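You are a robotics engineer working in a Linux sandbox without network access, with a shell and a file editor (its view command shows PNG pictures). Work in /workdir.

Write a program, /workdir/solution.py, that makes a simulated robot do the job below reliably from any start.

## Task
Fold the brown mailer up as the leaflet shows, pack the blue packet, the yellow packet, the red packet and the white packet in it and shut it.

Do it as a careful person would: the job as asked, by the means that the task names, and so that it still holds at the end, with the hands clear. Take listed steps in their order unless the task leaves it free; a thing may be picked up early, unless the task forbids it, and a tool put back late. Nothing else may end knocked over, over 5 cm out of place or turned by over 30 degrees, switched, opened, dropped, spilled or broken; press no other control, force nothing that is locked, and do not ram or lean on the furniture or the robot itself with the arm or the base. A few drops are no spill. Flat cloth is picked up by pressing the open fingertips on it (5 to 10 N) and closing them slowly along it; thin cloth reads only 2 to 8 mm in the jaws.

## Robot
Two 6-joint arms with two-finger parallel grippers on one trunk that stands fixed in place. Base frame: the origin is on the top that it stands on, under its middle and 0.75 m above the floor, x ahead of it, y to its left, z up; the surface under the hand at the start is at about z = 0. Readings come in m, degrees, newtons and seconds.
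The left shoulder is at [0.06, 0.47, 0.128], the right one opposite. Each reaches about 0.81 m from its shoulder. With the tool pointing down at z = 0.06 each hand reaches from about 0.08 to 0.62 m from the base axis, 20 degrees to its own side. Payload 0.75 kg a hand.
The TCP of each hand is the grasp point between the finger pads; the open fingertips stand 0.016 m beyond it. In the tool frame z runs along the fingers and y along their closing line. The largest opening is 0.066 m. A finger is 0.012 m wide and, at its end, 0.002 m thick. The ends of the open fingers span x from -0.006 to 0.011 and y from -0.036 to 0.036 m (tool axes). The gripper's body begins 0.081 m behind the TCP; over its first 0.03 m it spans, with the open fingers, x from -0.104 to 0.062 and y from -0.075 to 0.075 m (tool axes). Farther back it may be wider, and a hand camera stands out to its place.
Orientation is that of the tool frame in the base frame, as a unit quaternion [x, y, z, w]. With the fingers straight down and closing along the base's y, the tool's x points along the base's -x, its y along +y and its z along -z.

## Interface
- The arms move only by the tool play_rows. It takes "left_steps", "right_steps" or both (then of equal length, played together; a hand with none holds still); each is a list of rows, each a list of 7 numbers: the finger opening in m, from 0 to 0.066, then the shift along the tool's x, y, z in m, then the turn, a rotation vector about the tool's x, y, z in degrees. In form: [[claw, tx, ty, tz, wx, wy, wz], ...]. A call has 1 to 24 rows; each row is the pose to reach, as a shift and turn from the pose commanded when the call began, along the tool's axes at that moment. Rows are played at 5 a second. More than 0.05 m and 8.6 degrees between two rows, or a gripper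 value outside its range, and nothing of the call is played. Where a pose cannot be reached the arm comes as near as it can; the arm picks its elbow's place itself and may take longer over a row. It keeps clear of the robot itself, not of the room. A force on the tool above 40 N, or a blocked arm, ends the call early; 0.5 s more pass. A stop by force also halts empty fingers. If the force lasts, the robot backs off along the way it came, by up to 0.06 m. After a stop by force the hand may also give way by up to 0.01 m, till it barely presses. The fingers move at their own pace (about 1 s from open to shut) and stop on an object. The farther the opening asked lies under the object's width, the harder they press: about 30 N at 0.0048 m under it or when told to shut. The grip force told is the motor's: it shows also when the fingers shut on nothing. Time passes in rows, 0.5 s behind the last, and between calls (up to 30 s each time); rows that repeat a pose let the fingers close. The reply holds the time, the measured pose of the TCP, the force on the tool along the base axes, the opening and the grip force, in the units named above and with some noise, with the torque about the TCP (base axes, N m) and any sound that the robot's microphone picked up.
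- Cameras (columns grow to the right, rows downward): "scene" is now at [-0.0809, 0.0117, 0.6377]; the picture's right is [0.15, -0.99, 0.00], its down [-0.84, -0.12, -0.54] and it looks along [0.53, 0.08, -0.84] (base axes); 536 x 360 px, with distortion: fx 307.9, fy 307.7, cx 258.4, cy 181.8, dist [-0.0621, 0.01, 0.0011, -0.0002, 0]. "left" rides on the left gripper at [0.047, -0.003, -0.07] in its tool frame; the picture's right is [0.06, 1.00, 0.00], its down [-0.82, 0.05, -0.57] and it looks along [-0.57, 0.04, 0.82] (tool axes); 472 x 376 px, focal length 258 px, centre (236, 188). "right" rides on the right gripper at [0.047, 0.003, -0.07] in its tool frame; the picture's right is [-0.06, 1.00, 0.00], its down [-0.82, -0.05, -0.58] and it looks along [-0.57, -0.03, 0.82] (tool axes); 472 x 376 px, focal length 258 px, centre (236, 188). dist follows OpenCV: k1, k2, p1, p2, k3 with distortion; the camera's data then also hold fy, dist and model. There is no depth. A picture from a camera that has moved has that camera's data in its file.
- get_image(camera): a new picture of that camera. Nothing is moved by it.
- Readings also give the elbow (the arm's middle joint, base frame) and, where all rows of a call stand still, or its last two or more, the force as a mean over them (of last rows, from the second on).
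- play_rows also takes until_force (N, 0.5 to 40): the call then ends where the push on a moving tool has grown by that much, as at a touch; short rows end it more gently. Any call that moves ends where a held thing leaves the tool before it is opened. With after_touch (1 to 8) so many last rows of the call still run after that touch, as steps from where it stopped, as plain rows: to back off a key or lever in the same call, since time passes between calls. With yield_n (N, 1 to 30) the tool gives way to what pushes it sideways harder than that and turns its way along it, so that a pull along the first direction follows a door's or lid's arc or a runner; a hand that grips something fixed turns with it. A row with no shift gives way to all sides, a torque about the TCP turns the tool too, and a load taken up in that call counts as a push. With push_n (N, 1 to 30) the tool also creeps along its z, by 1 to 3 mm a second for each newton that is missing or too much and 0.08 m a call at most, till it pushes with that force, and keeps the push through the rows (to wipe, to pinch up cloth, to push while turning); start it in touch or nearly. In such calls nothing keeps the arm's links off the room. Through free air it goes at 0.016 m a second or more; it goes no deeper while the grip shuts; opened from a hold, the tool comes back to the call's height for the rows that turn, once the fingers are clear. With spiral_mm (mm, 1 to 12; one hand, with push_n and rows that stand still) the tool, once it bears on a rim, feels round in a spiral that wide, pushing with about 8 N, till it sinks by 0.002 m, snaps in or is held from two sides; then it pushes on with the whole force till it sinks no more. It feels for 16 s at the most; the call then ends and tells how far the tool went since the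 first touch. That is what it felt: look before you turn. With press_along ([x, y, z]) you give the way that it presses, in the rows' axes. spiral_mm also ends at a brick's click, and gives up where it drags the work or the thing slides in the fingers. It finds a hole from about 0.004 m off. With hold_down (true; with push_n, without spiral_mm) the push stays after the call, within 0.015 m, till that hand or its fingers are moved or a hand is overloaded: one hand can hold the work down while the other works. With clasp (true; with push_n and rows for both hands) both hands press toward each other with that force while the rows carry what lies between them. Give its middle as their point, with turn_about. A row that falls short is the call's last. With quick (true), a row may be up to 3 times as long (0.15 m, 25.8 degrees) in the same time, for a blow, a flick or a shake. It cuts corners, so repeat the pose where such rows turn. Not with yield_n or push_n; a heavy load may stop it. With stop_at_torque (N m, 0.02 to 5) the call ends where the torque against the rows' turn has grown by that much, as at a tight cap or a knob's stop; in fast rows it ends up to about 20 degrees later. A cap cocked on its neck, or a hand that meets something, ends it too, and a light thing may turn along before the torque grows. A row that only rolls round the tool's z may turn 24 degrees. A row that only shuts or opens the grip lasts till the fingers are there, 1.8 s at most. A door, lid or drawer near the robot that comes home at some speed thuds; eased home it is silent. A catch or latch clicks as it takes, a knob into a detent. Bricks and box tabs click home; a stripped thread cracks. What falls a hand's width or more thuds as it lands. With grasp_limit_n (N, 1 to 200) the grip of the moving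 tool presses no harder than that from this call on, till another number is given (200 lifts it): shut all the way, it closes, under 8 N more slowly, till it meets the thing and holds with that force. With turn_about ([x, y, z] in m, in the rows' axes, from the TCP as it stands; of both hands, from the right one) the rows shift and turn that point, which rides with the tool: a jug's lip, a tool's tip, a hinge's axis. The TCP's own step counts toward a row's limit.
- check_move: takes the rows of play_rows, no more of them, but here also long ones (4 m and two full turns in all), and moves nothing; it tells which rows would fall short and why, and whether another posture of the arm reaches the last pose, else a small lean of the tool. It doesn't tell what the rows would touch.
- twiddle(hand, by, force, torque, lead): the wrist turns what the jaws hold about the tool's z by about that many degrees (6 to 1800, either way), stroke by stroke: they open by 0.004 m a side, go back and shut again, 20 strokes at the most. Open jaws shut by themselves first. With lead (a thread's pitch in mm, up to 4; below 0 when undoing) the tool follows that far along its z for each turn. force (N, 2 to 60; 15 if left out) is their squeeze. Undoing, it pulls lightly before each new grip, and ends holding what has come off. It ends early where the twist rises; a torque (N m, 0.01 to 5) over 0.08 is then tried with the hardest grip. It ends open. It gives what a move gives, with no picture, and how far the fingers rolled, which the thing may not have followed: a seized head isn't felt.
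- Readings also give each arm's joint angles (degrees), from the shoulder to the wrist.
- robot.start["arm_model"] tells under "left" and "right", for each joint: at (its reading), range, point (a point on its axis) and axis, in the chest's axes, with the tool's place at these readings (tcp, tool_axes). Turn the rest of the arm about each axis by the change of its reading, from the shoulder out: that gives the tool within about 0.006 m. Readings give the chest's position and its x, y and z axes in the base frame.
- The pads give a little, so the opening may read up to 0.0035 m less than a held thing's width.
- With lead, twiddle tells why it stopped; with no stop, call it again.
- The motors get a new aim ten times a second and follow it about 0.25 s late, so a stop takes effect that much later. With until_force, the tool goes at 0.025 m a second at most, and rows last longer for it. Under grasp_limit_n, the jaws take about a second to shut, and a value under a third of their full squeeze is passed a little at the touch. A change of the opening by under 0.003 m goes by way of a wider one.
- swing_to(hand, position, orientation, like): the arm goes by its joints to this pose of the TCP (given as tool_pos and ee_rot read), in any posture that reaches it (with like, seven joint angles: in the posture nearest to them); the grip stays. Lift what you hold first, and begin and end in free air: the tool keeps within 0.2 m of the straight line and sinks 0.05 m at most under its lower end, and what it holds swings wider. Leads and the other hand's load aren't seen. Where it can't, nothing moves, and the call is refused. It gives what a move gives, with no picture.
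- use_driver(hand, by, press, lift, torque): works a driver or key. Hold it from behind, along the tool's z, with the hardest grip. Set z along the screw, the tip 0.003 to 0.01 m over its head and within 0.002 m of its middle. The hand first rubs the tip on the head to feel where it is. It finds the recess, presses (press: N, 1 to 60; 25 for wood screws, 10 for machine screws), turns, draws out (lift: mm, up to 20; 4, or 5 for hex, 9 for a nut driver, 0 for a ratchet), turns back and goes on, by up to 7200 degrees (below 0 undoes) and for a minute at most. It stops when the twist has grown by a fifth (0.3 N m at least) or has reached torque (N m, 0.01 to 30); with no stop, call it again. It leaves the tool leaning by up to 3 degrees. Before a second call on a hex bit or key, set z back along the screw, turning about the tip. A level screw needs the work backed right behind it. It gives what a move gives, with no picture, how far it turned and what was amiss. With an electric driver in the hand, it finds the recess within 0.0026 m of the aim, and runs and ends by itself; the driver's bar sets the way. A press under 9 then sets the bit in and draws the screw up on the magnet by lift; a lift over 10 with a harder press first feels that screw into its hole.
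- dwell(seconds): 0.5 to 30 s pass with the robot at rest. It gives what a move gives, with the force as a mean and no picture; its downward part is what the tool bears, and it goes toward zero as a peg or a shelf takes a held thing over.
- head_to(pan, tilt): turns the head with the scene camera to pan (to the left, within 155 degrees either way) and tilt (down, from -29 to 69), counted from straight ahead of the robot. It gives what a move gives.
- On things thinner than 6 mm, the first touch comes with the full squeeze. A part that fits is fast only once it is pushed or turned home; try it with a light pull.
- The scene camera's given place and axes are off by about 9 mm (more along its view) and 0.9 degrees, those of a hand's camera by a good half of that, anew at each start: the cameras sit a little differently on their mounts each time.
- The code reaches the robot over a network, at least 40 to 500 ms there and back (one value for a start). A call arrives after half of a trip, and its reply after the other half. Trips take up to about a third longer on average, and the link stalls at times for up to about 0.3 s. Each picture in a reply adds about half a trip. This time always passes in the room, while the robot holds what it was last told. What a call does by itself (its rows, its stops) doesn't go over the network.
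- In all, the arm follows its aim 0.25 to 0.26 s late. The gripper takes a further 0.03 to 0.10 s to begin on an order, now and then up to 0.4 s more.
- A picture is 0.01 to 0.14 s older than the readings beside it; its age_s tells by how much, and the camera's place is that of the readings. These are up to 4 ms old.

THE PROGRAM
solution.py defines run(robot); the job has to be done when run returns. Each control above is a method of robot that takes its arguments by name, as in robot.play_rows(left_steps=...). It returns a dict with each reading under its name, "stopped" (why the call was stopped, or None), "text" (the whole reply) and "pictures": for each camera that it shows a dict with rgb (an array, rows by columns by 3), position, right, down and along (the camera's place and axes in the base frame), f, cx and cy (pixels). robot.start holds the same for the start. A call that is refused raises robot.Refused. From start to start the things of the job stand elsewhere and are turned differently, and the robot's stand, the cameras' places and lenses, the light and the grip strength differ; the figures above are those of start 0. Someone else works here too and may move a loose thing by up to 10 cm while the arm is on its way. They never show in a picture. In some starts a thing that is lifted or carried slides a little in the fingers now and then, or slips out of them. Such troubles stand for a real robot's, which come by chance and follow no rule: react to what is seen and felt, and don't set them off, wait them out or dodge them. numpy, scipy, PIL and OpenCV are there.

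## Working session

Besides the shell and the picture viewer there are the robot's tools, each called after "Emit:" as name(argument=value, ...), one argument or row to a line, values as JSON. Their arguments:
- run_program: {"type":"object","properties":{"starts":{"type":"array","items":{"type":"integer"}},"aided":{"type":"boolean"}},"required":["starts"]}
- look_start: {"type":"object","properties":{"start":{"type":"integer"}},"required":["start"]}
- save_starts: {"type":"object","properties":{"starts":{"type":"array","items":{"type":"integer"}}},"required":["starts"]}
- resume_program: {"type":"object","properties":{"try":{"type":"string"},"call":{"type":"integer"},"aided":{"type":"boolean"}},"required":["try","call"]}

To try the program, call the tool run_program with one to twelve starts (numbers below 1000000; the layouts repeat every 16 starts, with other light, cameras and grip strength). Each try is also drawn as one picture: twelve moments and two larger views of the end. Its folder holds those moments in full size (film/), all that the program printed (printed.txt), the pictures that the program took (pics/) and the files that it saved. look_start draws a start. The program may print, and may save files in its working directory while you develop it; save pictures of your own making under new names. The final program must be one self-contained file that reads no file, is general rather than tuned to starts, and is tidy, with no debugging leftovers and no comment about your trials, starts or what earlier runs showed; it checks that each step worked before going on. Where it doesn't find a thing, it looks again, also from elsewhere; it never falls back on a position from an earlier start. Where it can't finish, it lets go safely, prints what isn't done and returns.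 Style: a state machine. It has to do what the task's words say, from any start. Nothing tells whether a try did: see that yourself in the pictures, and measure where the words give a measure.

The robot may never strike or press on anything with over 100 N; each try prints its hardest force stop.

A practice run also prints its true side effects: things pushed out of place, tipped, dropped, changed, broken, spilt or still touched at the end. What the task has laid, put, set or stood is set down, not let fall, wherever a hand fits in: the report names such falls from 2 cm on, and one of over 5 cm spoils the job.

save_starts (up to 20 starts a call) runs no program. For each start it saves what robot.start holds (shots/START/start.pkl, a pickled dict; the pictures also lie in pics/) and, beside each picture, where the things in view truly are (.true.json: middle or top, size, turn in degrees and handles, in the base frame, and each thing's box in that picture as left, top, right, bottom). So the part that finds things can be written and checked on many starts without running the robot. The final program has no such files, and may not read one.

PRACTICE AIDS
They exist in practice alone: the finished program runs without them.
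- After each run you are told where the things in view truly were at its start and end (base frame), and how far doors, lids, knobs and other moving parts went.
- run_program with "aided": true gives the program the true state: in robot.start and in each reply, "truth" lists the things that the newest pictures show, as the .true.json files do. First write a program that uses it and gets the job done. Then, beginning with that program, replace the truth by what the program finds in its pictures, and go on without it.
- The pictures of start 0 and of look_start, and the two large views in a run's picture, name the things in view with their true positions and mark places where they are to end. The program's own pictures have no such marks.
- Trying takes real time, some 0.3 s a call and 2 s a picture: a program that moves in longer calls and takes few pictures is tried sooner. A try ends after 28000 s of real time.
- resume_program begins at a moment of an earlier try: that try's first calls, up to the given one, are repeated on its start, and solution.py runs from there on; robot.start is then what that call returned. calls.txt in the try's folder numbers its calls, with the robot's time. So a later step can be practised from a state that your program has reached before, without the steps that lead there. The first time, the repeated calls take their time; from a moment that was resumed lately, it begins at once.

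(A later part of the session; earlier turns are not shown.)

View /workdir/v/ends.png

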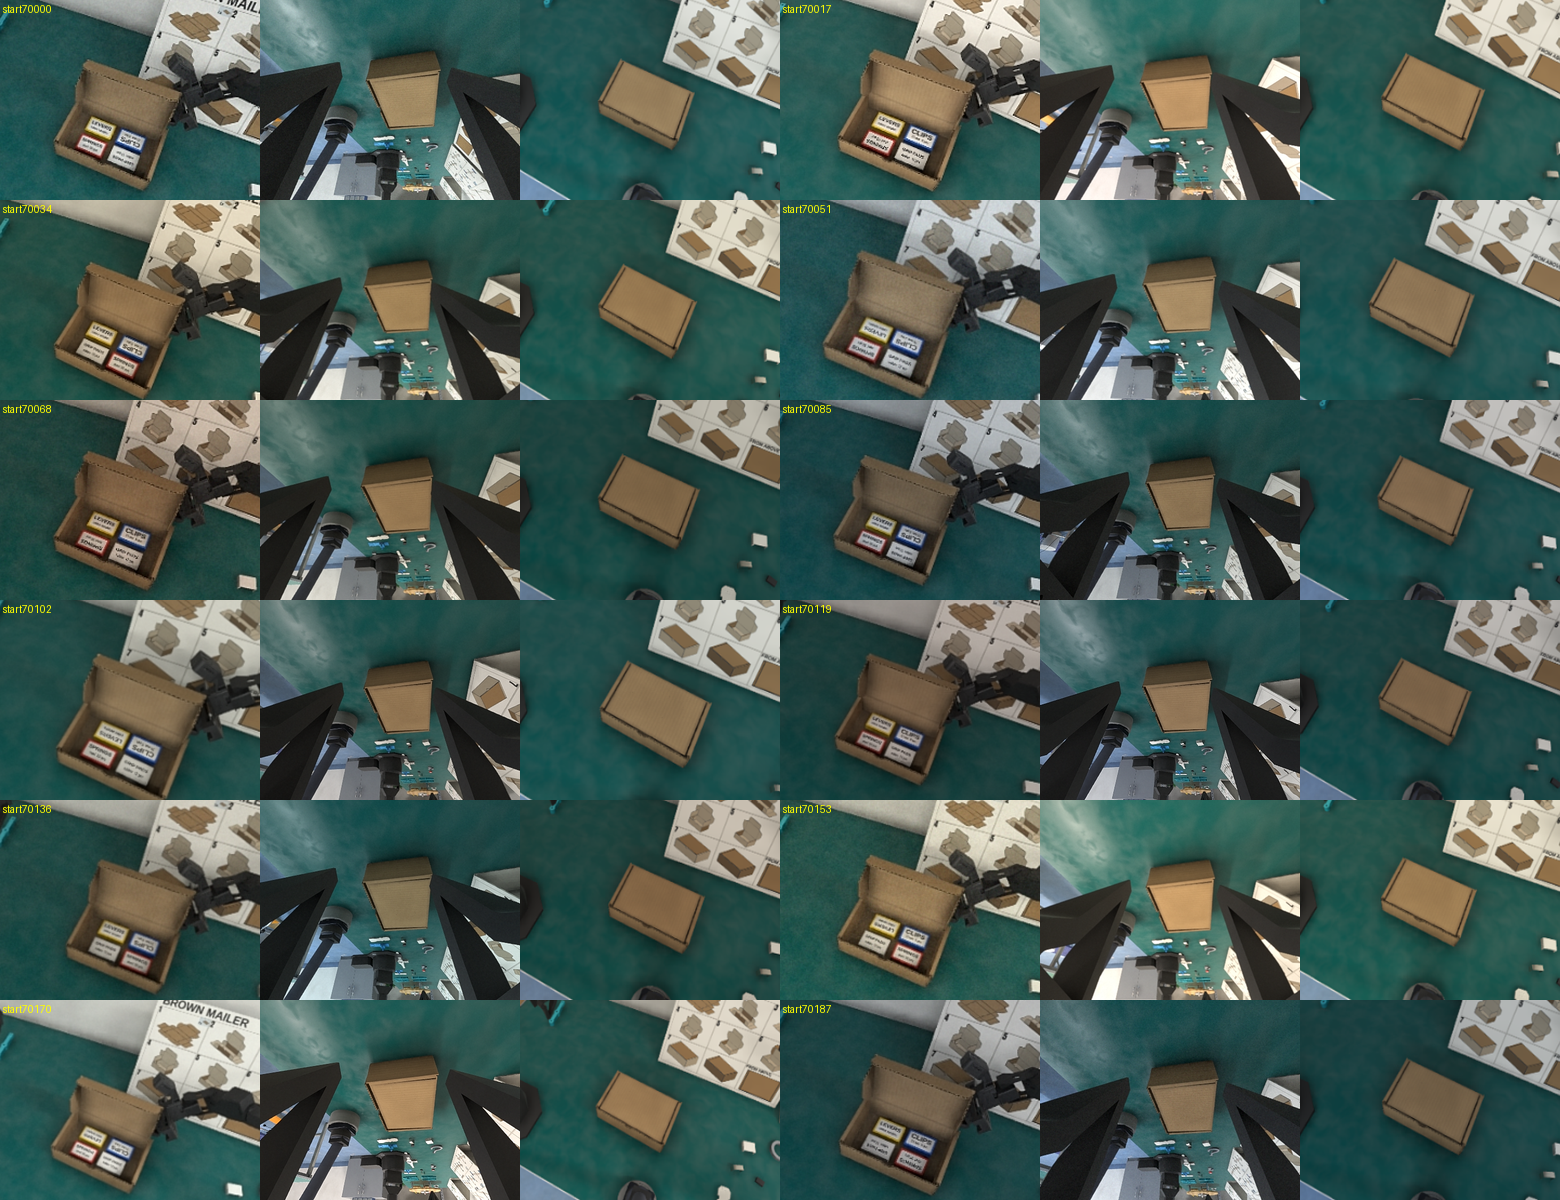

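Emit:
run_program(
  starts=[80012,80029,80046,80063,90012,90029,90046,90063,91004,91021,91038,91055],
)

```text
start 80012: the program ran to its end; ended at 1178 s after 571 calls; force stops 0; side effects: none; picture: runs/098_start80012/film.png
truly, at the start (base frame, m): brown mailer middle [0.095, 0.289, 0.002], turned -89.0 degrees; blue packet middle [0.264, -0.009, 0.008], turned 107.0 degrees; brown mailer inside top [0.099, 0.289, 0.003], turned -89.0 degrees; yellow packet middle [0.076, -0.089, 0.008], turned 78.0 degrees; red packet middle [0.592, 0.239, 0.008], turned 103.0 degrees; white packet middle [0.323, 0.087, 0.008], turned 14.0 degrees; brown mailer left lid wing middle [0.288, 0.415, 0.002], turned to 0.0 degrees (shut 90.0, open 0.0); brown mailer tuck flap middle [0.382, 0.297, 0.002], turned to -0.0 degrees (shut 90.0, open 0.0); brown mailer right lid wing middle [0.294, 0.174, 0.002], turned to 0.0 degrees (shut 90.0, open 0.0); brown mailer right back ear middle [0.195, 0.157, 0.002], turned to 0.0 degrees (shut 90.0, open 0.0); brown mailer lid middle [0.29, 0.294, 0.002], turned to -0.0 degrees (shut 90.0, open 0.0); teal dryer arm middle [0.475, 0.548, 0.008], turned -173.0 degrees; leaflet middle [0.533, -0.094, 0.133], turned -87.0 degrees; brown mailer right inner wall middle [0.1, 0.08, 0.002], turned to 0.0 degrees (shut 90.0, open 0.0); brown mailer left back ear middle [0.188, 0.427, 0.002], turned to 0.0 degrees (shut 90.0, open 0.0); brown mailer right wall top middle [0.1, 0.115, 0.002], turned to 0.0 degrees (shut 90.0, open 0.0)
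truly, at the end (base frame, m): white neck cover middle [0.275, -0.26, 0.007], turned -78.0 degrees; wide steel spring middle [0.2, -0.235, 0.01], turned -70.0 degrees; black grip pad middle [0.195, -0.305, 0.004], turned -105.0 degrees; large grey hook middle [0.301, -0.376, 0.005], turned -10.0 degrees; brown mailer right wall top middle [0.237, -0.02, 0.064], turned to 93.7 degrees (shut 90.0, open 0.0); white hanger lever middle [0.094, -0.216, 0.004], turned -85.0 degrees; brown mailer left wall top middle [0.25, 0.19, 0.065], turned to 89.8 degrees (shut 90.0, open 0.0); blue hanger jaw middle [0.074, -0.293, 0.012], turned -96.0 degrees; brown mailer right outer wall middle [0.237, -0.023, 0.033], turned to 89.6 degrees (shut 90.0, open 0.0); teal dryer arm middle [0.475, 0.548, 0.008], turned -173.0 degrees; brown mailer right inner wall middle [0.237, -0.016, 0.033], turned to 85.7 degrees (shut 90.0, open 0.0); brown mailer right lid wing middle [0.237, -0.011, 0.039], turned to 90.1 degrees (shut 90.0, open 0.0); brown mailer left outer wall middle [0.25, 0.194, 0.033], turned to 89.6 degrees (shut 90.0, open 0.0); brown mailer left inner wall middle [0.25, 0.187, 0.034], turned to 89.6 degrees (shut 90.0, open 0.0); brown mailer left lid wing middle [0.249, 0.182, 0.039], turned to 90.0 degrees (shut 90.0, open 0.0); leaflet middle [0.533, -0.094, 0.133], turned -87.0 degrees
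truly, parts that move: brown mailer left lid wing turns from 90 (shut) to 0 (open) degrees: 0 at the start, 0 to 172 on the way, 90 at the end; brown mailer tuck flap turns from 90 (shut) to 0 (open) degrees: -0 at the start, -1.8 to 117.8 on the way, 88.7 at the end; brown mailer right lid wing turns from 90 (shut) to 0 (open) degrees: 0 at the start, 0 to 172 on the way, 90.1 at the end; brown mailer right back ear turns from 90 (shut) to 0 (open) degrees: 0 at the start, -33.6 to 165.9 on the way, 89.6 at the end; brown mailer lid turns from 90 (shut) to 0 (open) degrees: -0 at the start, -2.9 to 90.8 on the way, 90.8 at the end; brown mailer right inner wall turns from 90 (shut) to 0 (open) degrees: 0 at the start, -0.1 to 109.8 on the way, 85.7 at the end; brown mailer left back ear turns from 90 (shut) to 0 (open) degrees: 0 at the start, -1.1 to 170.6 on the way, 89.6 at the end; brown mailer right wall top turns from 90 (shut) to 0 (open) degrees: 0 at the start, -0.1 to 94.6 on the way, 93.7 at the end
raise back wall: the blank slipped out of the fingers
The mailer is folded, packed and shut.

start 80029: the program ran to its end; ended at 1518 s after 597 calls; force stops 0; side effects: none; picture: runs/098_start80029/film.png
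truly, at the start (base frame, m): brown mailer middle [0.215, 0.248, 0.002], turned -67.0 degrees; blue packet middle [0.568, 0.38, 0.008], turned -21.0 degrees; brown mailer inside top [0.218, 0.25, 0.003], turned -67.0 degrees; yellow packet middle [0.104, -0.054, 0.008], turned -47.0 degrees; red packet middle [0.304, -0.067, 0.008], turned 98.0 degrees; white packet middle [0.545, 0.187, 0.008], turned 44.0 degrees; leaflet middle [0.494, -0.56, 0.133], turned -90.0 degrees; brown mailer left lid wing middle [0.347, 0.437, 0.002], turned to 0.0 degrees (shut 90.0, open 0.0); large grey hook middle [0.301, -0.376, 0.005], turned -10.0 degrees; brown mailer left back ear middle [0.25, 0.41, 0.002], turned to 0.0 degrees (shut 90.0, open 0.0); brown mailer lid middle [0.393, 0.325, 0.002], turned to 0.0 degrees (shut 90.0, open 0.0); brown mailer back wall middle [0.305, 0.287, 0.002], turned to -0.0 degrees (shut 90.0, open 0.0); brown mailer tuck flap middle [0.478, 0.362, 0.002], turned to -0.0 degrees (shut 90.0, open 0.0); teal dryer arm middle [0.475, 0.548, 0.008], turned -173.0 degrees; brown mailer left outer wall middle [0.159, 0.377, 0.002], turned to 0.0 degrees (shut 90.0, open 0.0); brown mailer left wall top middle [0.145, 0.409, 0.002], turned to 0.0 degrees (shut 90.0, open 0.0)
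truly, at the end (base frame, m): white neck cover middle [0.275, -0.26, 0.007], turned -78.0 degrees; wide steel spring middle [0.2, -0.235, 0.01], turned -70.0 degrees; black grip pad middle [0.195, -0.305, 0.004], turned -105.0 degrees; large grey hook middle [0.301, -0.376, 0.005], turned -10.0 degrees; white hanger lever middle [0.094, -0.216, 0.004], turned -85.0 degrees; brown mailer right wall top middle [0.232, -0.013, 0.064], turned to 93.9 degrees (shut 90.0, open 0.0); brown mailer left wall top middle [0.241, 0.198, 0.064], turned to 91.6 degrees (shut 90.0, open 0.0); blue hanger jaw middle [0.074, -0.293, 0.012], turned -96.0 degrees; teal dryer arm middle [0.475, 0.548, 0.008], turned -173.0 degrees; brown mailer right outer wall middle [0.232, -0.016, 0.033], turned to 89.6 degrees (shut 90.0, open 0.0); brown mailer left outer wall middle [0.241, 0.201, 0.033], turned to 89.6 degrees (shut 90.0, open 0.0); brown mailer right inner wall middle [0.232, -0.009, 0.033], turned to 85.5 degrees (shut 90.0, open 0.0); brown mailer left inner wall middle [0.241, 0.194, 0.033], turned to 87.7 degrees (shut 90.0, open 0.0); brown mailer left lid wing middle [0.24, 0.189, 0.039], turned to 91.5 degrees (shut 90.0, open 0.0); leaflet middle [0.522, -0.085, 0.133], turned -90.0 degrees; grey end stop middle [0.02, -0.39, 0.007], turned -100.0 degrees
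truly, parts that move: brown mailer left lid wing turns from 90 (shut) to 0 (open) degrees: 0 at the start, 0 to 172 on the way, 91.5 at the end; brown mailer left back ear turns from 90 (shut) to 0 (open) degrees: 0 at the start, -1.2 to 169.1 on the way, 89.6 at the end; brown mailer lid turns from 90 (shut) to 0 (open) degrees: 0 at the start, -2.5 to 90.8 on the way, 90.8 at the end; brown mailer back wall turns from 90 (shut) to 0 (open) degrees: -0 at the start, -0.6 to 140.5 on the way, 91.2 at the end; brown mailer tuck flap turns from 90 (shut) to 0 (open) degrees: -0 at the start, -1.5 to 118 on the way, 88.7 at the end; brown mailer left outer wall turns from 90 (shut) to 0 (open) degrees: 0 at the start, 0 to 90.4 on the way, 89.6 at the end; brown mailer left wall top turns from 90 (shut) to 0 (open) degrees: 0 at the start, 0 to 97.9 on the way, 91.6 at the end; brown mailer left inner wall turns from 90 (shut) to 0 (open) degrees: 0 at the start, 0 to 109.2 on the way, 87.7 at the end
clear work area: the yellow packet was not gripped
The mailer is folded, packed and shut.

start 80046: the program ran to its end; ended at 1181 s after 571 calls; force stops 0; side effects: none; picture: runs/098_start80046/film.png
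truly, at the start (base frame, m): brown mailer middle [0.135, 0.217, 0.002], turned -68.0 degrees; blue packet middle [0.526, 0.361, 0.008], turned -106.0 degrees; brown mailer inside top [0.138, 0.219, 0.003], turned -68.0 degrees; yellow packet middle [0.21, -0.091, 0.008], turned 56.0 degrees; red packet middle [0.335, -0.028, 0.008], turned 59.0 degrees; white packet middle [0.572, 0.233, 0.008], turned -93.0 degrees; leaflet middle [0.494, -0.56, 0.133], turned -90.0 degrees; large grey hook middle [0.301, -0.376, 0.005], turned -10.0 degrees; white neck cover middle [0.275, -0.26, 0.007], turned -78.0 degrees; brown mailer lid middle [0.314, 0.291, 0.002], turned to -0.0 degrees (shut 90.0, open 0.0); brown mailer back wall middle [0.225, 0.255, 0.002], turned to -0.0 degrees (shut 90.0, open 0.0); black grip pad middle [0.195, -0.305, 0.004], turned -105.0 degrees; white hanger frame middle [0.157, -0.56, 0.01], turned -90.0 degrees; brown mailer left lid wing middle [0.27, 0.403, 0.002], turned to 0.0 degrees (shut 90.0, open 0.0); brown mailer tuck flap middle [0.4, 0.327, 0.002], turned to -0.0 degrees (shut 90.0, open 0.0); brown mailer left back ear middle [0.173, 0.379, 0.002], turned to 0.0 degrees (shut 90.0, open 0.0)
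truly, at the end (base frame, m): white neck cover middle [0.275, -0.26, 0.007], turned -78.0 degrees; wide steel spring middle [0.2, -0.235, 0.01], turned -70.0 degrees; black grip pad middle [0.195, -0.305, 0.004], turned -105.0 degrees; large grey hook middle [0.301, -0.376, 0.005], turned -10.0 degrees; brown mailer right wall top middle [0.229, -0.033, 0.064], turned to 92.7 degrees (shut 90.0, open 0.0); white hanger lever middle [0.094, -0.216, 0.004], turned -85.0 degrees; blue hanger jaw middle [0.074, -0.293, 0.012], turned -96.0 degrees; brown mailer right outer wall middle [0.229, -0.036, 0.033], turned to 89.6 degrees (shut 90.0, open 0.0); brown mailer right inner wall middle [0.229, -0.029, 0.033], turned to 86.7 degrees (shut 90.0, open 0.0); brown mailer right lid wing middle [0.228, -0.024, 0.039], turned to 90.1 degrees (shut 90.0, open 0.0); brown mailer right front ear middle [0.19, -0.032, 0.034], turned to 89.5 degrees (shut 90.0, open 0.0); brown mailer left wall top middle [0.231, 0.178, 0.064], turned to 92.4 degrees (shut 90.0, open 0.0); teal dryer arm middle [0.475, 0.548, 0.008], turned -173.0 degrees; brown mailer left outer wall middle [0.231, 0.181, 0.033], turned to 89.6 degrees (shut 90.0, open 0.0); brown mailer left inner wall middle [0.231, 0.174, 0.033], turned to 86.9 degrees (shut 90.0, open 0.0); brown mailer left lid wing middle [0.23, 0.17, 0.039], turned to 89.5 degrees (shut 90.0, open 0.0)
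truly, parts that move: brown mailer lid turns from 90 (shut) to 0 (open) degrees: -0 at the start, -1.9 to 90.8 on the way, 90.8 at the end; brown mailer back wall turns from 90 (shut) to 0 (open) degrees: -0 at the start, -0.5 to 140.5 on the way, 91.2 at the end; brown mailer left lid wing turns from 90 (shut) to 0 (open) degrees: 0 at the start, -0.6 to 172 on the way, 89.5 at the end; brown mailer tuck flap turns from 90 (shut) to 0 (open) degrees: -0 at the start, -1.8 to 117.3 on the way, 88.7 at the end; brown mailer left back ear turns from 90 (shut) to 0 (open) degrees: 0 at the start, -1.2 to 169.3 on the way, 89.6 at the end; brown mailer left outer wall turns from 90 (shut) to 0 (open) degrees: 0 at the start, 0 to 90.4 on the way, 89.6 at the end; brown mailer right lid wing turns from 90 (shut) to 0 (open) degrees: 0 at the start, 0 to 172 on the way, 90.1 at the end; brown mailer right back ear turns from 90 (shut) to 0 (open) degrees: 0 at the start, -34.6 to 166.6 on the way, 89.6 at the end
clear work area: the yellow packet was not gripped
The mailer is folded, packed and shut.

start 80063: the program ran to its end; ended at 1178 s after 516 calls; force stops 0; side effects: none; picture: runs/098_start80063/film.png
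truly, at the start (base frame, m): brown mailer middle [0.113, 0.271, 0.002], turned -114.0 degrees; blue packet middle [0.507, 0.444, 0.008], turned 68.0 degrees; brown mailer inside top [0.117, 0.269, 0.003], turned -114.0 degrees; yellow packet middle [0.285, -0.062, 0.008], turned 77.0 degrees; red packet middle [0.463, 0.311, 0.008], turned 150.0 degrees; white packet middle [0.357, 0.074, 0.011], turned -104.0 degrees; leaflet middle [0.494, -0.51, 0.133], turned -90.0 degrees; large grey hook middle [0.301, -0.326, 0.005], turned -10.0 degrees; brown mailer left inner wall middle [0.2, 0.462, 0.002], turned to 0.0 degrees (shut 90.0, open 0.0); brown mailer left back ear middle [0.257, 0.354, 0.002], turned to 0.0 degrees (shut 90.0, open 0.0); brown mailer left wall top middle [0.186, 0.43, 0.002], turned to 0.0 degrees (shut 90.0, open 0.0); brown mailer left lid wing middle [0.342, 0.3, 0.002], turned to 0.0 degrees (shut 90.0, open 0.0); teal dryer arm middle [0.475, 0.598, 0.008], turned -173.0 degrees; brown mailer left outer wall middle [0.171, 0.399, 0.002], turned to 0.0 degrees (shut 90.0, open 0.0); white neck cover middle [0.275, -0.21, 0.007], turned -78.0 degrees; black grip pad middle [0.195, -0.255, 0.004], turned -105.0 degrees
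truly, at the end (base frame, m): white neck cover middle [0.275, -0.21, 0.007], turned -78.0 degrees; wide steel spring middle [0.2, -0.185, 0.01], turned -70.0 degrees; black grip pad middle [0.195, -0.255, 0.004], turned -105.0 degrees; large grey hook middle [0.301, -0.326, 0.005], turned -10.0 degrees; brown mailer right wall top middle [0.231, -0.031, 0.064], turned to 93.8 degrees (shut 90.0, open 0.0); blue hanger jaw middle [0.074, -0.243, 0.012], turned -96.0 degrees; brown mailer right outer wall middle [0.231, -0.034, 0.033], turned to 89.6 degrees (shut 90.0, open 0.0); white hanger lever middle [0.094, -0.166, 0.004], turned -85.0 degrees; brown mailer right inner wall middle [0.231, -0.027, 0.033], turned to 85.5 degrees (shut 90.0, open 0.0); brown mailer right lid wing middle [0.23, -0.023, 0.039], turned to 90.7 degrees (shut 90.0, open 0.0); brown mailer left wall top middle [0.233, 0.179, 0.064], turned to 91.8 degrees (shut 90.0, open 0.0); brown mailer left outer wall middle [0.233, 0.183, 0.033], turned to 89.6 degrees (shut 90.0, open 0.0); brown mailer left inner wall middle [0.233, 0.176, 0.033], turned to 87.6 degrees (shut 90.0, open 0.0); brown mailer left lid wing middle [0.232, 0.171, 0.039], turned to 91.7 degrees (shut 90.0, open 0.0); teal dryer arm middle [0.475, 0.598, 0.008], turned -173.0 degrees; grey end stop middle [0.02, -0.34, 0.007], turned -100.0 degrees
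truly, parts that move: brown mailer left inner wall turns from 90 (shut) to 0 (open) degrees: 0 at the start, 0 to 110.5 on the way, 87.6 at the end; brown mailer left back ear turns from 90 (shut) to 0 (open) degrees: 0 at the start, -1.1 to 170.9 on the way, 89.6 at the end; brown mailer left wall top turns from 90 (shut) to 0 (open) degrees: 0 at the start, 0 to 97.7 on the way, 91.8 at the end; brown mailer left lid wing turns from 90 (shut) to 0 (open) degrees: 0 at the start, 0 to 172 on the way, 91.7 at the end; brown mailer left outer wall turns from 90 (shut) to 0 (open) degrees: 0 at the start, 0 to 90.4 on the way, 89.6 at the end; brown mailer back wall turns from 90 (shut) to 0 (open) degrees: -0 at the start, -0.6 to 140.6 on the way, 91.2 at the end; brown mailer lid turns from 90 (shut) to 0 (open) degrees: -0 at the start, -2.6 to 90.8 on the way, 90.8 at the end; brown mailer tuck flap turns from 90 (shut) to 0 (open) degrees: -0 at the start, -1.8 to 118.7 on the way, 88.7 at the end
shut lid: the lid does not stay shut
The mailer is folded, packed and shut.

start 90012: the program ran to its end; ended at 1241 s after 566 calls; force stops 1, the hardest at 40 N; side effects: none; picture: runs/098_start90012/film.png
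truly, at the start (base frame, m): brown mailer middle [0.095, 0.289, 0.002], turned -89.0 degrees; blue packet middle [0.264, -0.009, 0.008], turned 107.0 degrees; brown mailer inside top [0.099, 0.289, 0.003], turned -89.0 degrees; yellow packet middle [0.076, -0.089, 0.008], turned 78.0 degrees; red packet middle [0.592, 0.239, 0.008], turned 103.0 degrees; white packet middle [0.323, 0.087, 0.008], turned 14.0 degrees; leaflet middle [0.494, -0.56, 0.133], turned -90.0 degrees; large grey hook middle [0.301, -0.376, 0.005], turned -10.0 degrees; brown mailer left lid wing middle [0.288, 0.415, 0.002], turned to 0.0 degrees (shut 90.0, open 0.0); brown mailer left back ear middle [0.188, 0.427, 0.002], turned to 0.0 degrees (shut 90.0, open 0.0); white neck cover middle [0.275, -0.26, 0.007], turned -78.0 degrees; brown mailer lid middle [0.29, 0.294, 0.002], turned to -0.0 degrees (shut 90.0, open 0.0); brown mailer tuck flap middle [0.382, 0.297, 0.002], turned to -0.0 degrees (shut 90.0, open 0.0); teal dryer arm middle [0.475, 0.548, 0.008], turned -173.0 degrees; black grip pad middle [0.195, -0.305, 0.004], turned -105.0 degrees; white hanger frame middle [0.157, -0.56, 0.01], turned -90.0 degrees
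truly, at the end (base frame, m): white neck cover middle [0.275, -0.26, 0.007], turned -78.0 degrees; wide steel spring middle [0.2, -0.235, 0.01], turned -70.0 degrees; black grip pad middle [0.195, -0.305, 0.004], turned -105.0 degrees; large grey hook middle [0.301, -0.376, 0.005], turned -10.0 degrees; brown mailer right wall top middle [0.236, -0.021, 0.064], turned to 92.9 degrees (shut 90.0, open 0.0); white hanger lever middle [0.094, -0.216, 0.004], turned -85.0 degrees; brown mailer left wall top middle [0.251, 0.189, 0.065], turned to 89.8 degrees (shut 90.0, open 0.0); blue hanger jaw middle [0.074, -0.293, 0.012], turned -96.0 degrees; brown mailer right outer wall middle [0.236, -0.025, 0.033], turned to 89.6 degrees (shut 90.0, open 0.0); teal dryer arm middle [0.475, 0.548, 0.008], turned -173.0 degrees; brown mailer right inner wall middle [0.236, -0.017, 0.033], turned to 86.4 degrees (shut 90.0, open 0.0); brown mailer left outer wall middle [0.251, 0.192, 0.033], turned to 89.6 degrees (shut 90.0, open 0.0); brown mailer left inner wall middle [0.25, 0.185, 0.034], turned to 89.5 degrees (shut 90.0, open 0.0); brown mailer left lid wing middle [0.249, 0.181, 0.039], turned to 89.9 degrees (shut 90.0, open 0.0); leaflet middle [0.533, -0.094, 0.133], turned -87.0 degrees; grey end stop middle [0.02, -0.39, 0.007], turned -100.0 degrees
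truly, parts that move: brown mailer left lid wing turns from 90 (shut) to 0 (open) degrees: 0 at the start, 0 to 172 on the way, 89.9 at the end; brown mailer left back ear turns from 90 (shut) to 0 (open) degrees: 0 at the start, -1.1 to 169.7 on the way, 89.6 at the end; brown mailer lid turns from 90 (shut) to 0 (open) degrees: -0 at the start, -2.8 to 90.8 on the way, 90.8 at the end; brown mailer tuck flap turns from 90 (shut) to 0 (open) degrees: -0 at the start, -1.8 to 118 on the way, 88.7 at the end; brown mailer back wall turns from 90 (shut) to 0 (open) degrees: -0 at the start, -0.5 to 140.5 on the way, 91.2 at the end; brown mailer left outer wall turns from 90 (shut) to 0 (open) degrees: 0 at the start, 0 to 90.4 on the way, 89.6 at the end; brown mailer right lid wing turns from 90 (shut) to 0 (open) degrees: 0 at the start, 0 to 172 on the way, 90.1 at the end; brown mailer right back ear turns from 90 (shut) to 0 (open) degrees: 0 at the start, -32.3 to 166.1 on the way, 89.6 at the end
spread blank: stopped in row 8 (left hand): the force on the tool passed its limit at 40 N (the readings are from after the stop); the commanded pose is now the measured one
The mailer is folded, packed and shut.

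start 90029: the program ran to its end; ended at 1242 s after 537 calls; force stops 0; side effects: none; picture: runs/098_start90029/film.png
truly, at the start (base frame, m): brown mailer middle [0.215, 0.248, 0.002], turned -67.0 degrees; blue packet middle [0.568, 0.38, 0.008], turned -21.0 degrees; brown mailer inside top [0.218, 0.25, 0.003], turned -67.0 degrees; yellow packet middle [0.104, -0.054, 0.008], turned -47.0 degrees; red packet middle [0.304, -0.067, 0.008], turned 98.0 degrees; white packet middle [0.545, 0.187, 0.008], turned 44.0 degrees; leaflet middle [0.494, -0.56, 0.133], turned -90.0 degrees; large grey hook middle [0.301, -0.376, 0.005], turned -10.0 degrees; brown mailer left back ear middle [0.25, 0.41, 0.002], turned to 0.0 degrees (shut 90.0, open 0.0); brown mailer back wall middle [0.305, 0.287, 0.002], turned to -0.0 degrees (shut 90.0, open 0.0); brown mailer left lid wing middle [0.347, 0.437, 0.002], turned to 0.0 degrees (shut 90.0, open 0.0); white neck cover middle [0.275, -0.26, 0.007], turned -78.0 degrees; brown mailer lid middle [0.393, 0.325, 0.002], turned to 0.0 degrees (shut 90.0, open 0.0); black grip pad middle [0.195, -0.305, 0.004], turned -105.0 degrees; brown mailer left outer wall middle [0.159, 0.377, 0.002], turned to 0.0 degrees (shut 90.0, open 0.0); white hanger frame middle [0.157, -0.56, 0.01], turned -90.0 degrees
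truly, at the end (base frame, m): white neck cover middle [0.275, -0.26, 0.007], turned -78.0 degrees; wide steel spring middle [0.2, -0.235, 0.01], turned -70.0 degrees; black grip pad middle [0.195, -0.305, 0.004], turned -105.0 degrees; large grey hook middle [0.301, -0.376, 0.005], turned -10.0 degrees; white hanger lever middle [0.094, -0.216, 0.004], turned -85.0 degrees; brown mailer right wall top middle [0.227, -0.015, 0.064], turned to 92.2 degrees (shut 90.0, open 0.0); brown mailer left wall top middle [0.24, 0.195, 0.064], turned to 91.2 degrees (shut 90.0, open 0.0); blue hanger jaw middle [0.074, -0.293, 0.012], turned -96.0 degrees; brown mailer right outer wall middle [0.227, -0.018, 0.033], turned to 89.6 degrees (shut 90.0, open 0.0); teal dryer arm middle [0.475, 0.548, 0.008], turned -173.0 degrees; brown mailer left outer wall middle [0.24, 0.198, 0.033], turned to 89.6 degrees (shut 90.0, open 0.0); brown mailer right inner wall middle [0.227, -0.011, 0.033], turned to 87.1 degrees (shut 90.0, open 0.0); brown mailer left inner wall middle [0.24, 0.191, 0.033], turned to 88.1 degrees (shut 90.0, open 0.0); brown mailer left lid wing middle [0.239, 0.187, 0.039], turned to 89.9 degrees (shut 90.0, open 0.0); leaflet middle [0.522, -0.085, 0.133], turned -90.0 degrees; brown mailer lid middle [0.234, 0.09, 0.062], turned to 90.8 degrees (shut 90.0, open 0.0)
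truly, parts that move: brown mailer left back ear turns from 90 (shut) to 0 (open) degrees: 0 at the start, -1.1 to 168.7 on the way, 89.6 at the end; brown mailer back wall turns from 90 (shut) to 0 (open) degrees: -0 at the start, -0.5 to 140.4 on the way, 91.2 at the end; brown mailer left lid wing turns from 90 (shut) to 0 (open) degrees: 0 at the start, 0 to 172 on the way, 89.9 at the end; brown mailer lid turns from 90 (shut) to 0 (open) degrees: 0 at the start, -2.7 to 90.8 on the way, 90.8 at the end; brown mailer left outer wall turns from 90 (shut) to 0 (open) degrees: 0 at the start, 0 to 90.4 on the way, 89.6 at the end; brown mailer left wall top turns from 90 (shut) to 0 (open) degrees: 0 at the start, 0 to 98.1 on the way, 91.2 at the end; brown mailer left inner wall turns from 90 (shut) to 0 (open) degrees: 0 at the start, 0 to 109.8 on the way, 88.1 at the end; brown mailer tuck flap turns from 90 (shut) to 0 (open) degrees: -0 at the start, -1.5 to 118.9 on the way, 88.7 at the end
The mailer is folded, packed and shut.

start 90046: the program ran to its end; ended at 1256 s after 516 calls; force stops 0; side effects: none; picture: runs/098_start90046/film.png
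truly, at the start (base frame, m): brown mailer middle [0.135, 0.217, 0.002], turned -68.0 degrees; blue packet middle [0.526, 0.361, 0.008], turned -106.0 degrees; brown mailer inside top [0.138, 0.219, 0.003], turned -68.0 degrees; yellow packet middle [0.21, -0.091, 0.008], turned 56.0 degrees; red packet middle [0.335, -0.028, 0.008], turned 59.0 degrees; white packet middle [0.572, 0.233, 0.008], turned -93.0 degrees; leaflet middle [0.494, -0.56, 0.133], turned -90.0 degrees; large grey hook middle [0.301, -0.376, 0.005], turned -10.0 degrees; brown mailer lid middle [0.314, 0.291, 0.002], turned to -0.0 degrees (shut 90.0, open 0.0); brown mailer left lid wing middle [0.27, 0.403, 0.002], turned to 0.0 degrees (shut 90.0, open 0.0); brown mailer tuck flap middle [0.4, 0.327, 0.002], turned to -0.0 degrees (shut 90.0, open 0.0); brown mailer back wall middle [0.225, 0.255, 0.002], turned to -0.0 degrees (shut 90.0, open 0.0); brown mailer left back ear middle [0.173, 0.379, 0.002], turned to 0.0 degrees (shut 90.0, open 0.0); white neck cover middle [0.275, -0.26, 0.007], turned -78.0 degrees; brown mailer right lid wing middle [0.362, 0.18, 0.002], turned to 0.0 degrees (shut 90.0, open 0.0); black grip pad middle [0.195, -0.305, 0.004], turned -105.0 degrees
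truly, at the end (base frame, m): white neck cover middle [0.275, -0.26, 0.007], turned -78.0 degrees; wide steel spring middle [0.2, -0.235, 0.01], turned -70.0 degrees; black grip pad middle [0.195, -0.305, 0.004], turned -105.0 degrees; large grey hook middle [0.301, -0.376, 0.005], turned -10.0 degrees; white hanger lever middle [0.094, -0.216, 0.004], turned -85.0 degrees; brown mailer right wall top middle [0.233, -0.026, 0.064], turned to 93.1 degrees (shut 90.0, open 0.0); blue hanger jaw middle [0.074, -0.293, 0.012], turned -96.0 degrees; brown mailer left wall top middle [0.247, 0.184, 0.064], turned to 92.2 degrees (shut 90.0, open 0.0); brown mailer right outer wall middle [0.232, -0.029, 0.033], turned to 89.6 degrees (shut 90.0, open 0.0); teal dryer arm middle [0.475, 0.548, 0.008], turned -173.0 degrees; brown mailer right inner wall middle [0.233, -0.022, 0.033], turned to 86.3 degrees (shut 90.0, open 0.0); brown mailer right lid wing middle [0.233, -0.017, 0.039], turned to 91.1 degrees (shut 90.0, open 0.0); brown mailer left outer wall middle [0.247, 0.188, 0.033], turned to 89.6 degrees (shut 90.0, open 0.0); brown mailer left inner wall middle [0.247, 0.181, 0.033], turned to 87.1 degrees (shut 90.0, open 0.0); brown mailer left lid wing middle [0.246, 0.177, 0.039], turned to 89.2 degrees (shut 90.0, open 0.0); leaflet middle [0.525, -0.062, 0.133], turned -84.0 degrees
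truly, parts that move: brown mailer lid turns from 90 (shut) to 0 (open) degrees: -0 at the start, -3 to 90.8 on the way, 90.8 at the end; brown mailer left lid wing turns from 90 (shut) to 0 (open) degrees: 0 at the start, 0 to 172 on the way, 89.2 at the end; brown mailer tuck flap turns from 90 (shut) to 0 (open) degrees: -0 at the start, -1.7 to 119.5 on the way, 88.7 at the end; brown mailer back wall turns from 90 (shut) to 0 (open) degrees: -0 at the start, -0.5 to 140.6 on the way, 91.2 at the end; brown mailer left back ear turns from 90 (shut) to 0 (open) degrees: 0 at the start, -1.1 to 170.7 on the way, 89.6 at the end; brown mailer right lid wing turns from 90 (shut) to 0 (open) degrees: 0 at the start, 0 to 172 on the way, 91.1 at the end; brown mailer left outer wall turns from 90 (shut) to 0 (open) degrees: 0 at the start, 0 to 90.4 on the way, 89.6 at the end; brown mailer right back ear turns from 90 (shut) to 0 (open) degrees: 0 at the start, -33.3 to 165.4 on the way, 89.6 at the end
The mailer is folded, packed and shut.

start 90063: the program ran to its end; ended at 1436 s after 610 calls; force stops 0; side effects: none; picture: runs/098_start90063/film.png
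truly, at the start (base frame, m): brown mailer middle [0.113, 0.271, 0.002], turned -114.0 degrees; blue packet middle [0.507, 0.444, 0.008], turned 68.0 degrees; brown mailer inside top [0.117, 0.269, 0.003], turned -114.0 degrees; yellow packet middle [0.285, -0.062, 0.008], turned 77.0 degrees; red packet middle [0.463, 0.311, 0.008], turned 150.0 degrees; white packet middle [0.357, 0.074, 0.011], turned -104.0 degrees; brown mailer right lid wing middle [0.242, 0.08, 0.002], turned to 0.0 degrees (shut 90.0, open 0.0); brown mailer left back ear middle [0.257, 0.354, 0.002], turned to 0.0 degrees (shut 90.0, open 0.0); brown mailer left lid wing middle [0.342, 0.3, 0.002], turned to 0.0 degrees (shut 90.0, open 0.0); brown mailer tuck flap middle [0.375, 0.152, 0.002], turned to -0.0 degrees (shut 90.0, open 0.0); brown mailer right back ear middle [0.146, 0.108, 0.002], turned to 0.0 degrees (shut 90.0, open 0.0); leaflet middle [0.525, -0.052, 0.133], turned -92.0 degrees; brown mailer lid middle [0.291, 0.191, 0.002], turned to -0.0 degrees (shut 90.0, open 0.0); brown mailer left wall top middle [0.186, 0.43, 0.002], turned to 0.0 degrees (shut 90.0, open 0.0); brown mailer left inner wall middle [0.2, 0.462, 0.002], turned to 0.0 degrees (shut 90.0, open 0.0); wide steel spring middle [0.2, -0.185, 0.01], turned -70.0 degrees
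truly, at the end (base frame, m): white neck cover middle [0.275, -0.21, 0.007], turned -78.0 degrees; wide steel spring middle [0.2, -0.185, 0.01], turned -70.0 degrees; black grip pad middle [0.195, -0.255, 0.004], turned -105.0 degrees; large grey hook middle [0.301, -0.326, 0.005], turned -10.0 degrees; brown mailer right wall top middle [0.23, -0.027, 0.064], turned to 91.7 degrees (shut 90.0, open 0.0); blue hanger jaw middle [0.074, -0.243, 0.012], turned -96.0 degrees; white hanger lever middle [0.094, -0.166, 0.004], turned -85.0 degrees; brown mailer right outer wall middle [0.23, -0.03, 0.033], turned to 89.6 degrees (shut 90.0, open 0.0); brown mailer left wall top middle [0.242, 0.183, 0.064], turned to 92.4 degrees (shut 90.0, open 0.0); brown mailer right inner wall middle [0.23, -0.023, 0.033], turned to 87.6 degrees (shut 90.0, open 0.0); brown mailer left outer wall middle [0.242, 0.187, 0.033], turned to 89.6 degrees (shut 90.0, open 0.0); brown mailer left lid wing middle [0.238, 0.175, 0.047], turned to 90.5 degrees (shut 90.0, open 0.0); brown mailer left inner wall middle [0.242, 0.179, 0.033], turned to 86.9 degrees (shut 90.0, open 0.0); teal dryer arm middle [0.475, 0.598, 0.008], turned -173.0 degrees; grey end stop middle [0.02, -0.34, 0.007], turned -100.0 degrees; leaflet middle [0.525, -0.052, 0.133], turned -92.0 degrees
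truly, parts that move: brown mailer right lid wing turns from 90 (shut) to 0 (open) degrees: 0 at the start, 0 to 172 on the way, 90.8 at the end; brown mailer left back ear turns from 90 (shut) to 0 (open) degrees: 0 at the start, -1.2 to 171.8 on the way, 89.6 at the end; brown mailer left lid wing turns from 90 (shut) to 0 (open) degrees: 0 at the start, 0 to 172 on the way, 90.5 at the end; brown mailer tuck flap turns from 90 (shut) to 0 (open) degrees: -0 at the start, -1.8 to 119.2 on the way, 94.1 at the end; brown mailer right back ear turns from 90 (shut) to 0 (open) degrees: 0 at the start, -33.7 to 163.9 on the way, 89.6 at the end; brown mailer lid turns from 90 (shut) to 0 (open) degrees: -0 at the start, -2.6 to 83.5 on the way, 83.5 at the end; brown mailer left wall top turns from 90 (shut) to 0 (open) degrees: 0 at the start, 0 to 96.3 on the way, 92.4 at the end; brown mailer left inner wall turns from 90 (shut) to 0 (open) degrees: 0 at the start, 0 to 109 on the way, 86.9 at the end
shut lid: the lid does not stay shut
shut lid: the lid does not stay shut
shut lid: the lid does not stay shut
shut lid: the lid does not stay shut
shut lid: the lid does not stay shut
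shut lid: the lid does not stay shut
Not done: "shut lid" and the steps after it. Packed: blue, yellow, red, white.

start 91004: the program ran to its end; ended at 1359 s after 554 calls; force stops 0; side effects: none; picture: runs/098_start91004/film.png
truly, at the start (base frame, m): brown mailer middle [0.095, 0.289, 0.002], turned -89.0 degrees; blue packet middle [0.264, -0.009, 0.008], turned 107.0 degrees; brown mailer inside top [0.099, 0.289, 0.003], turned -89.0 degrees; yellow packet middle [0.076, -0.089, 0.008], turned 78.0 degrees; red packet middle [0.592, 0.239, 0.008], turned 103.0 degrees; white packet middle [0.323, 0.087, 0.008], turned 14.0 degrees; leaflet middle [0.494, -0.56, 0.133], turned -90.0 degrees; large grey hook middle [0.301, -0.376, 0.005], turned -10.0 degrees; brown mailer left lid wing middle [0.288, 0.415, 0.002], turned to 0.0 degrees (shut 90.0, open 0.0); brown mailer left back ear middle [0.188, 0.427, 0.002], turned to 0.0 degrees (shut 90.0, open 0.0); white neck cover middle [0.275, -0.26, 0.007], turned -78.0 degrees; brown mailer lid middle [0.29, 0.294, 0.002], turned to -0.0 degrees (shut 90.0, open 0.0); black grip pad middle [0.195, -0.305, 0.004], turned -105.0 degrees; white hanger frame middle [0.157, -0.56, 0.01], turned -90.0 degrees; brown mailer back wall middle [0.193, 0.292, 0.002], turned to -0.0 degrees (shut 90.0, open 0.0); brown mailer tuck flap middle [0.382, 0.297, 0.002], turned to -0.0 degrees (shut 90.0, open 0.0)
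truly, at the end (base frame, m): white neck cover middle [0.275, -0.26, 0.007], turned -78.0 degrees; wide steel spring middle [0.2, -0.235, 0.01], turned -70.0 degrees; black grip pad middle [0.195, -0.305, 0.004], turned -105.0 degrees; large grey hook middle [0.301, -0.376, 0.005], turned -10.0 degrees; brown mailer right wall top middle [0.238, -0.023, 0.064], turned to 94.5 degrees (shut 90.0, open 0.0); white hanger lever middle [0.094, -0.216, 0.004], turned -85.0 degrees; brown mailer right outer wall middle [0.238, -0.026, 0.033], turned to 89.6 degrees (shut 90.0, open 0.0); blue hanger jaw middle [0.074, -0.293, 0.012], turned -96.0 degrees; brown mailer left wall top middle [0.25, 0.187, 0.064], turned to 92.6 degrees (shut 90.0, open 0.0); teal dryer arm middle [0.475, 0.548, 0.008], turned -173.0 degrees; brown mailer right inner wall middle [0.238, -0.019, 0.033], turned to 84.8 degrees (shut 90.0, open 0.0); brown mailer left outer wall middle [0.251, 0.19, 0.033], turned to 89.6 degrees (shut 90.0, open 0.0); brown mailer left inner wall middle [0.25, 0.183, 0.033], turned to 86.7 degrees (shut 90.0, open 0.0); brown mailer left lid wing middle [0.249, 0.179, 0.039], turned to 89.2 degrees (shut 90.0, open 0.0); leaflet middle [0.533, -0.094, 0.133], turned -87.0 degrees; brown mailer lid middle [0.244, 0.082, 0.062], turned to 90.8 degrees (shut 90.0, open 0.0)
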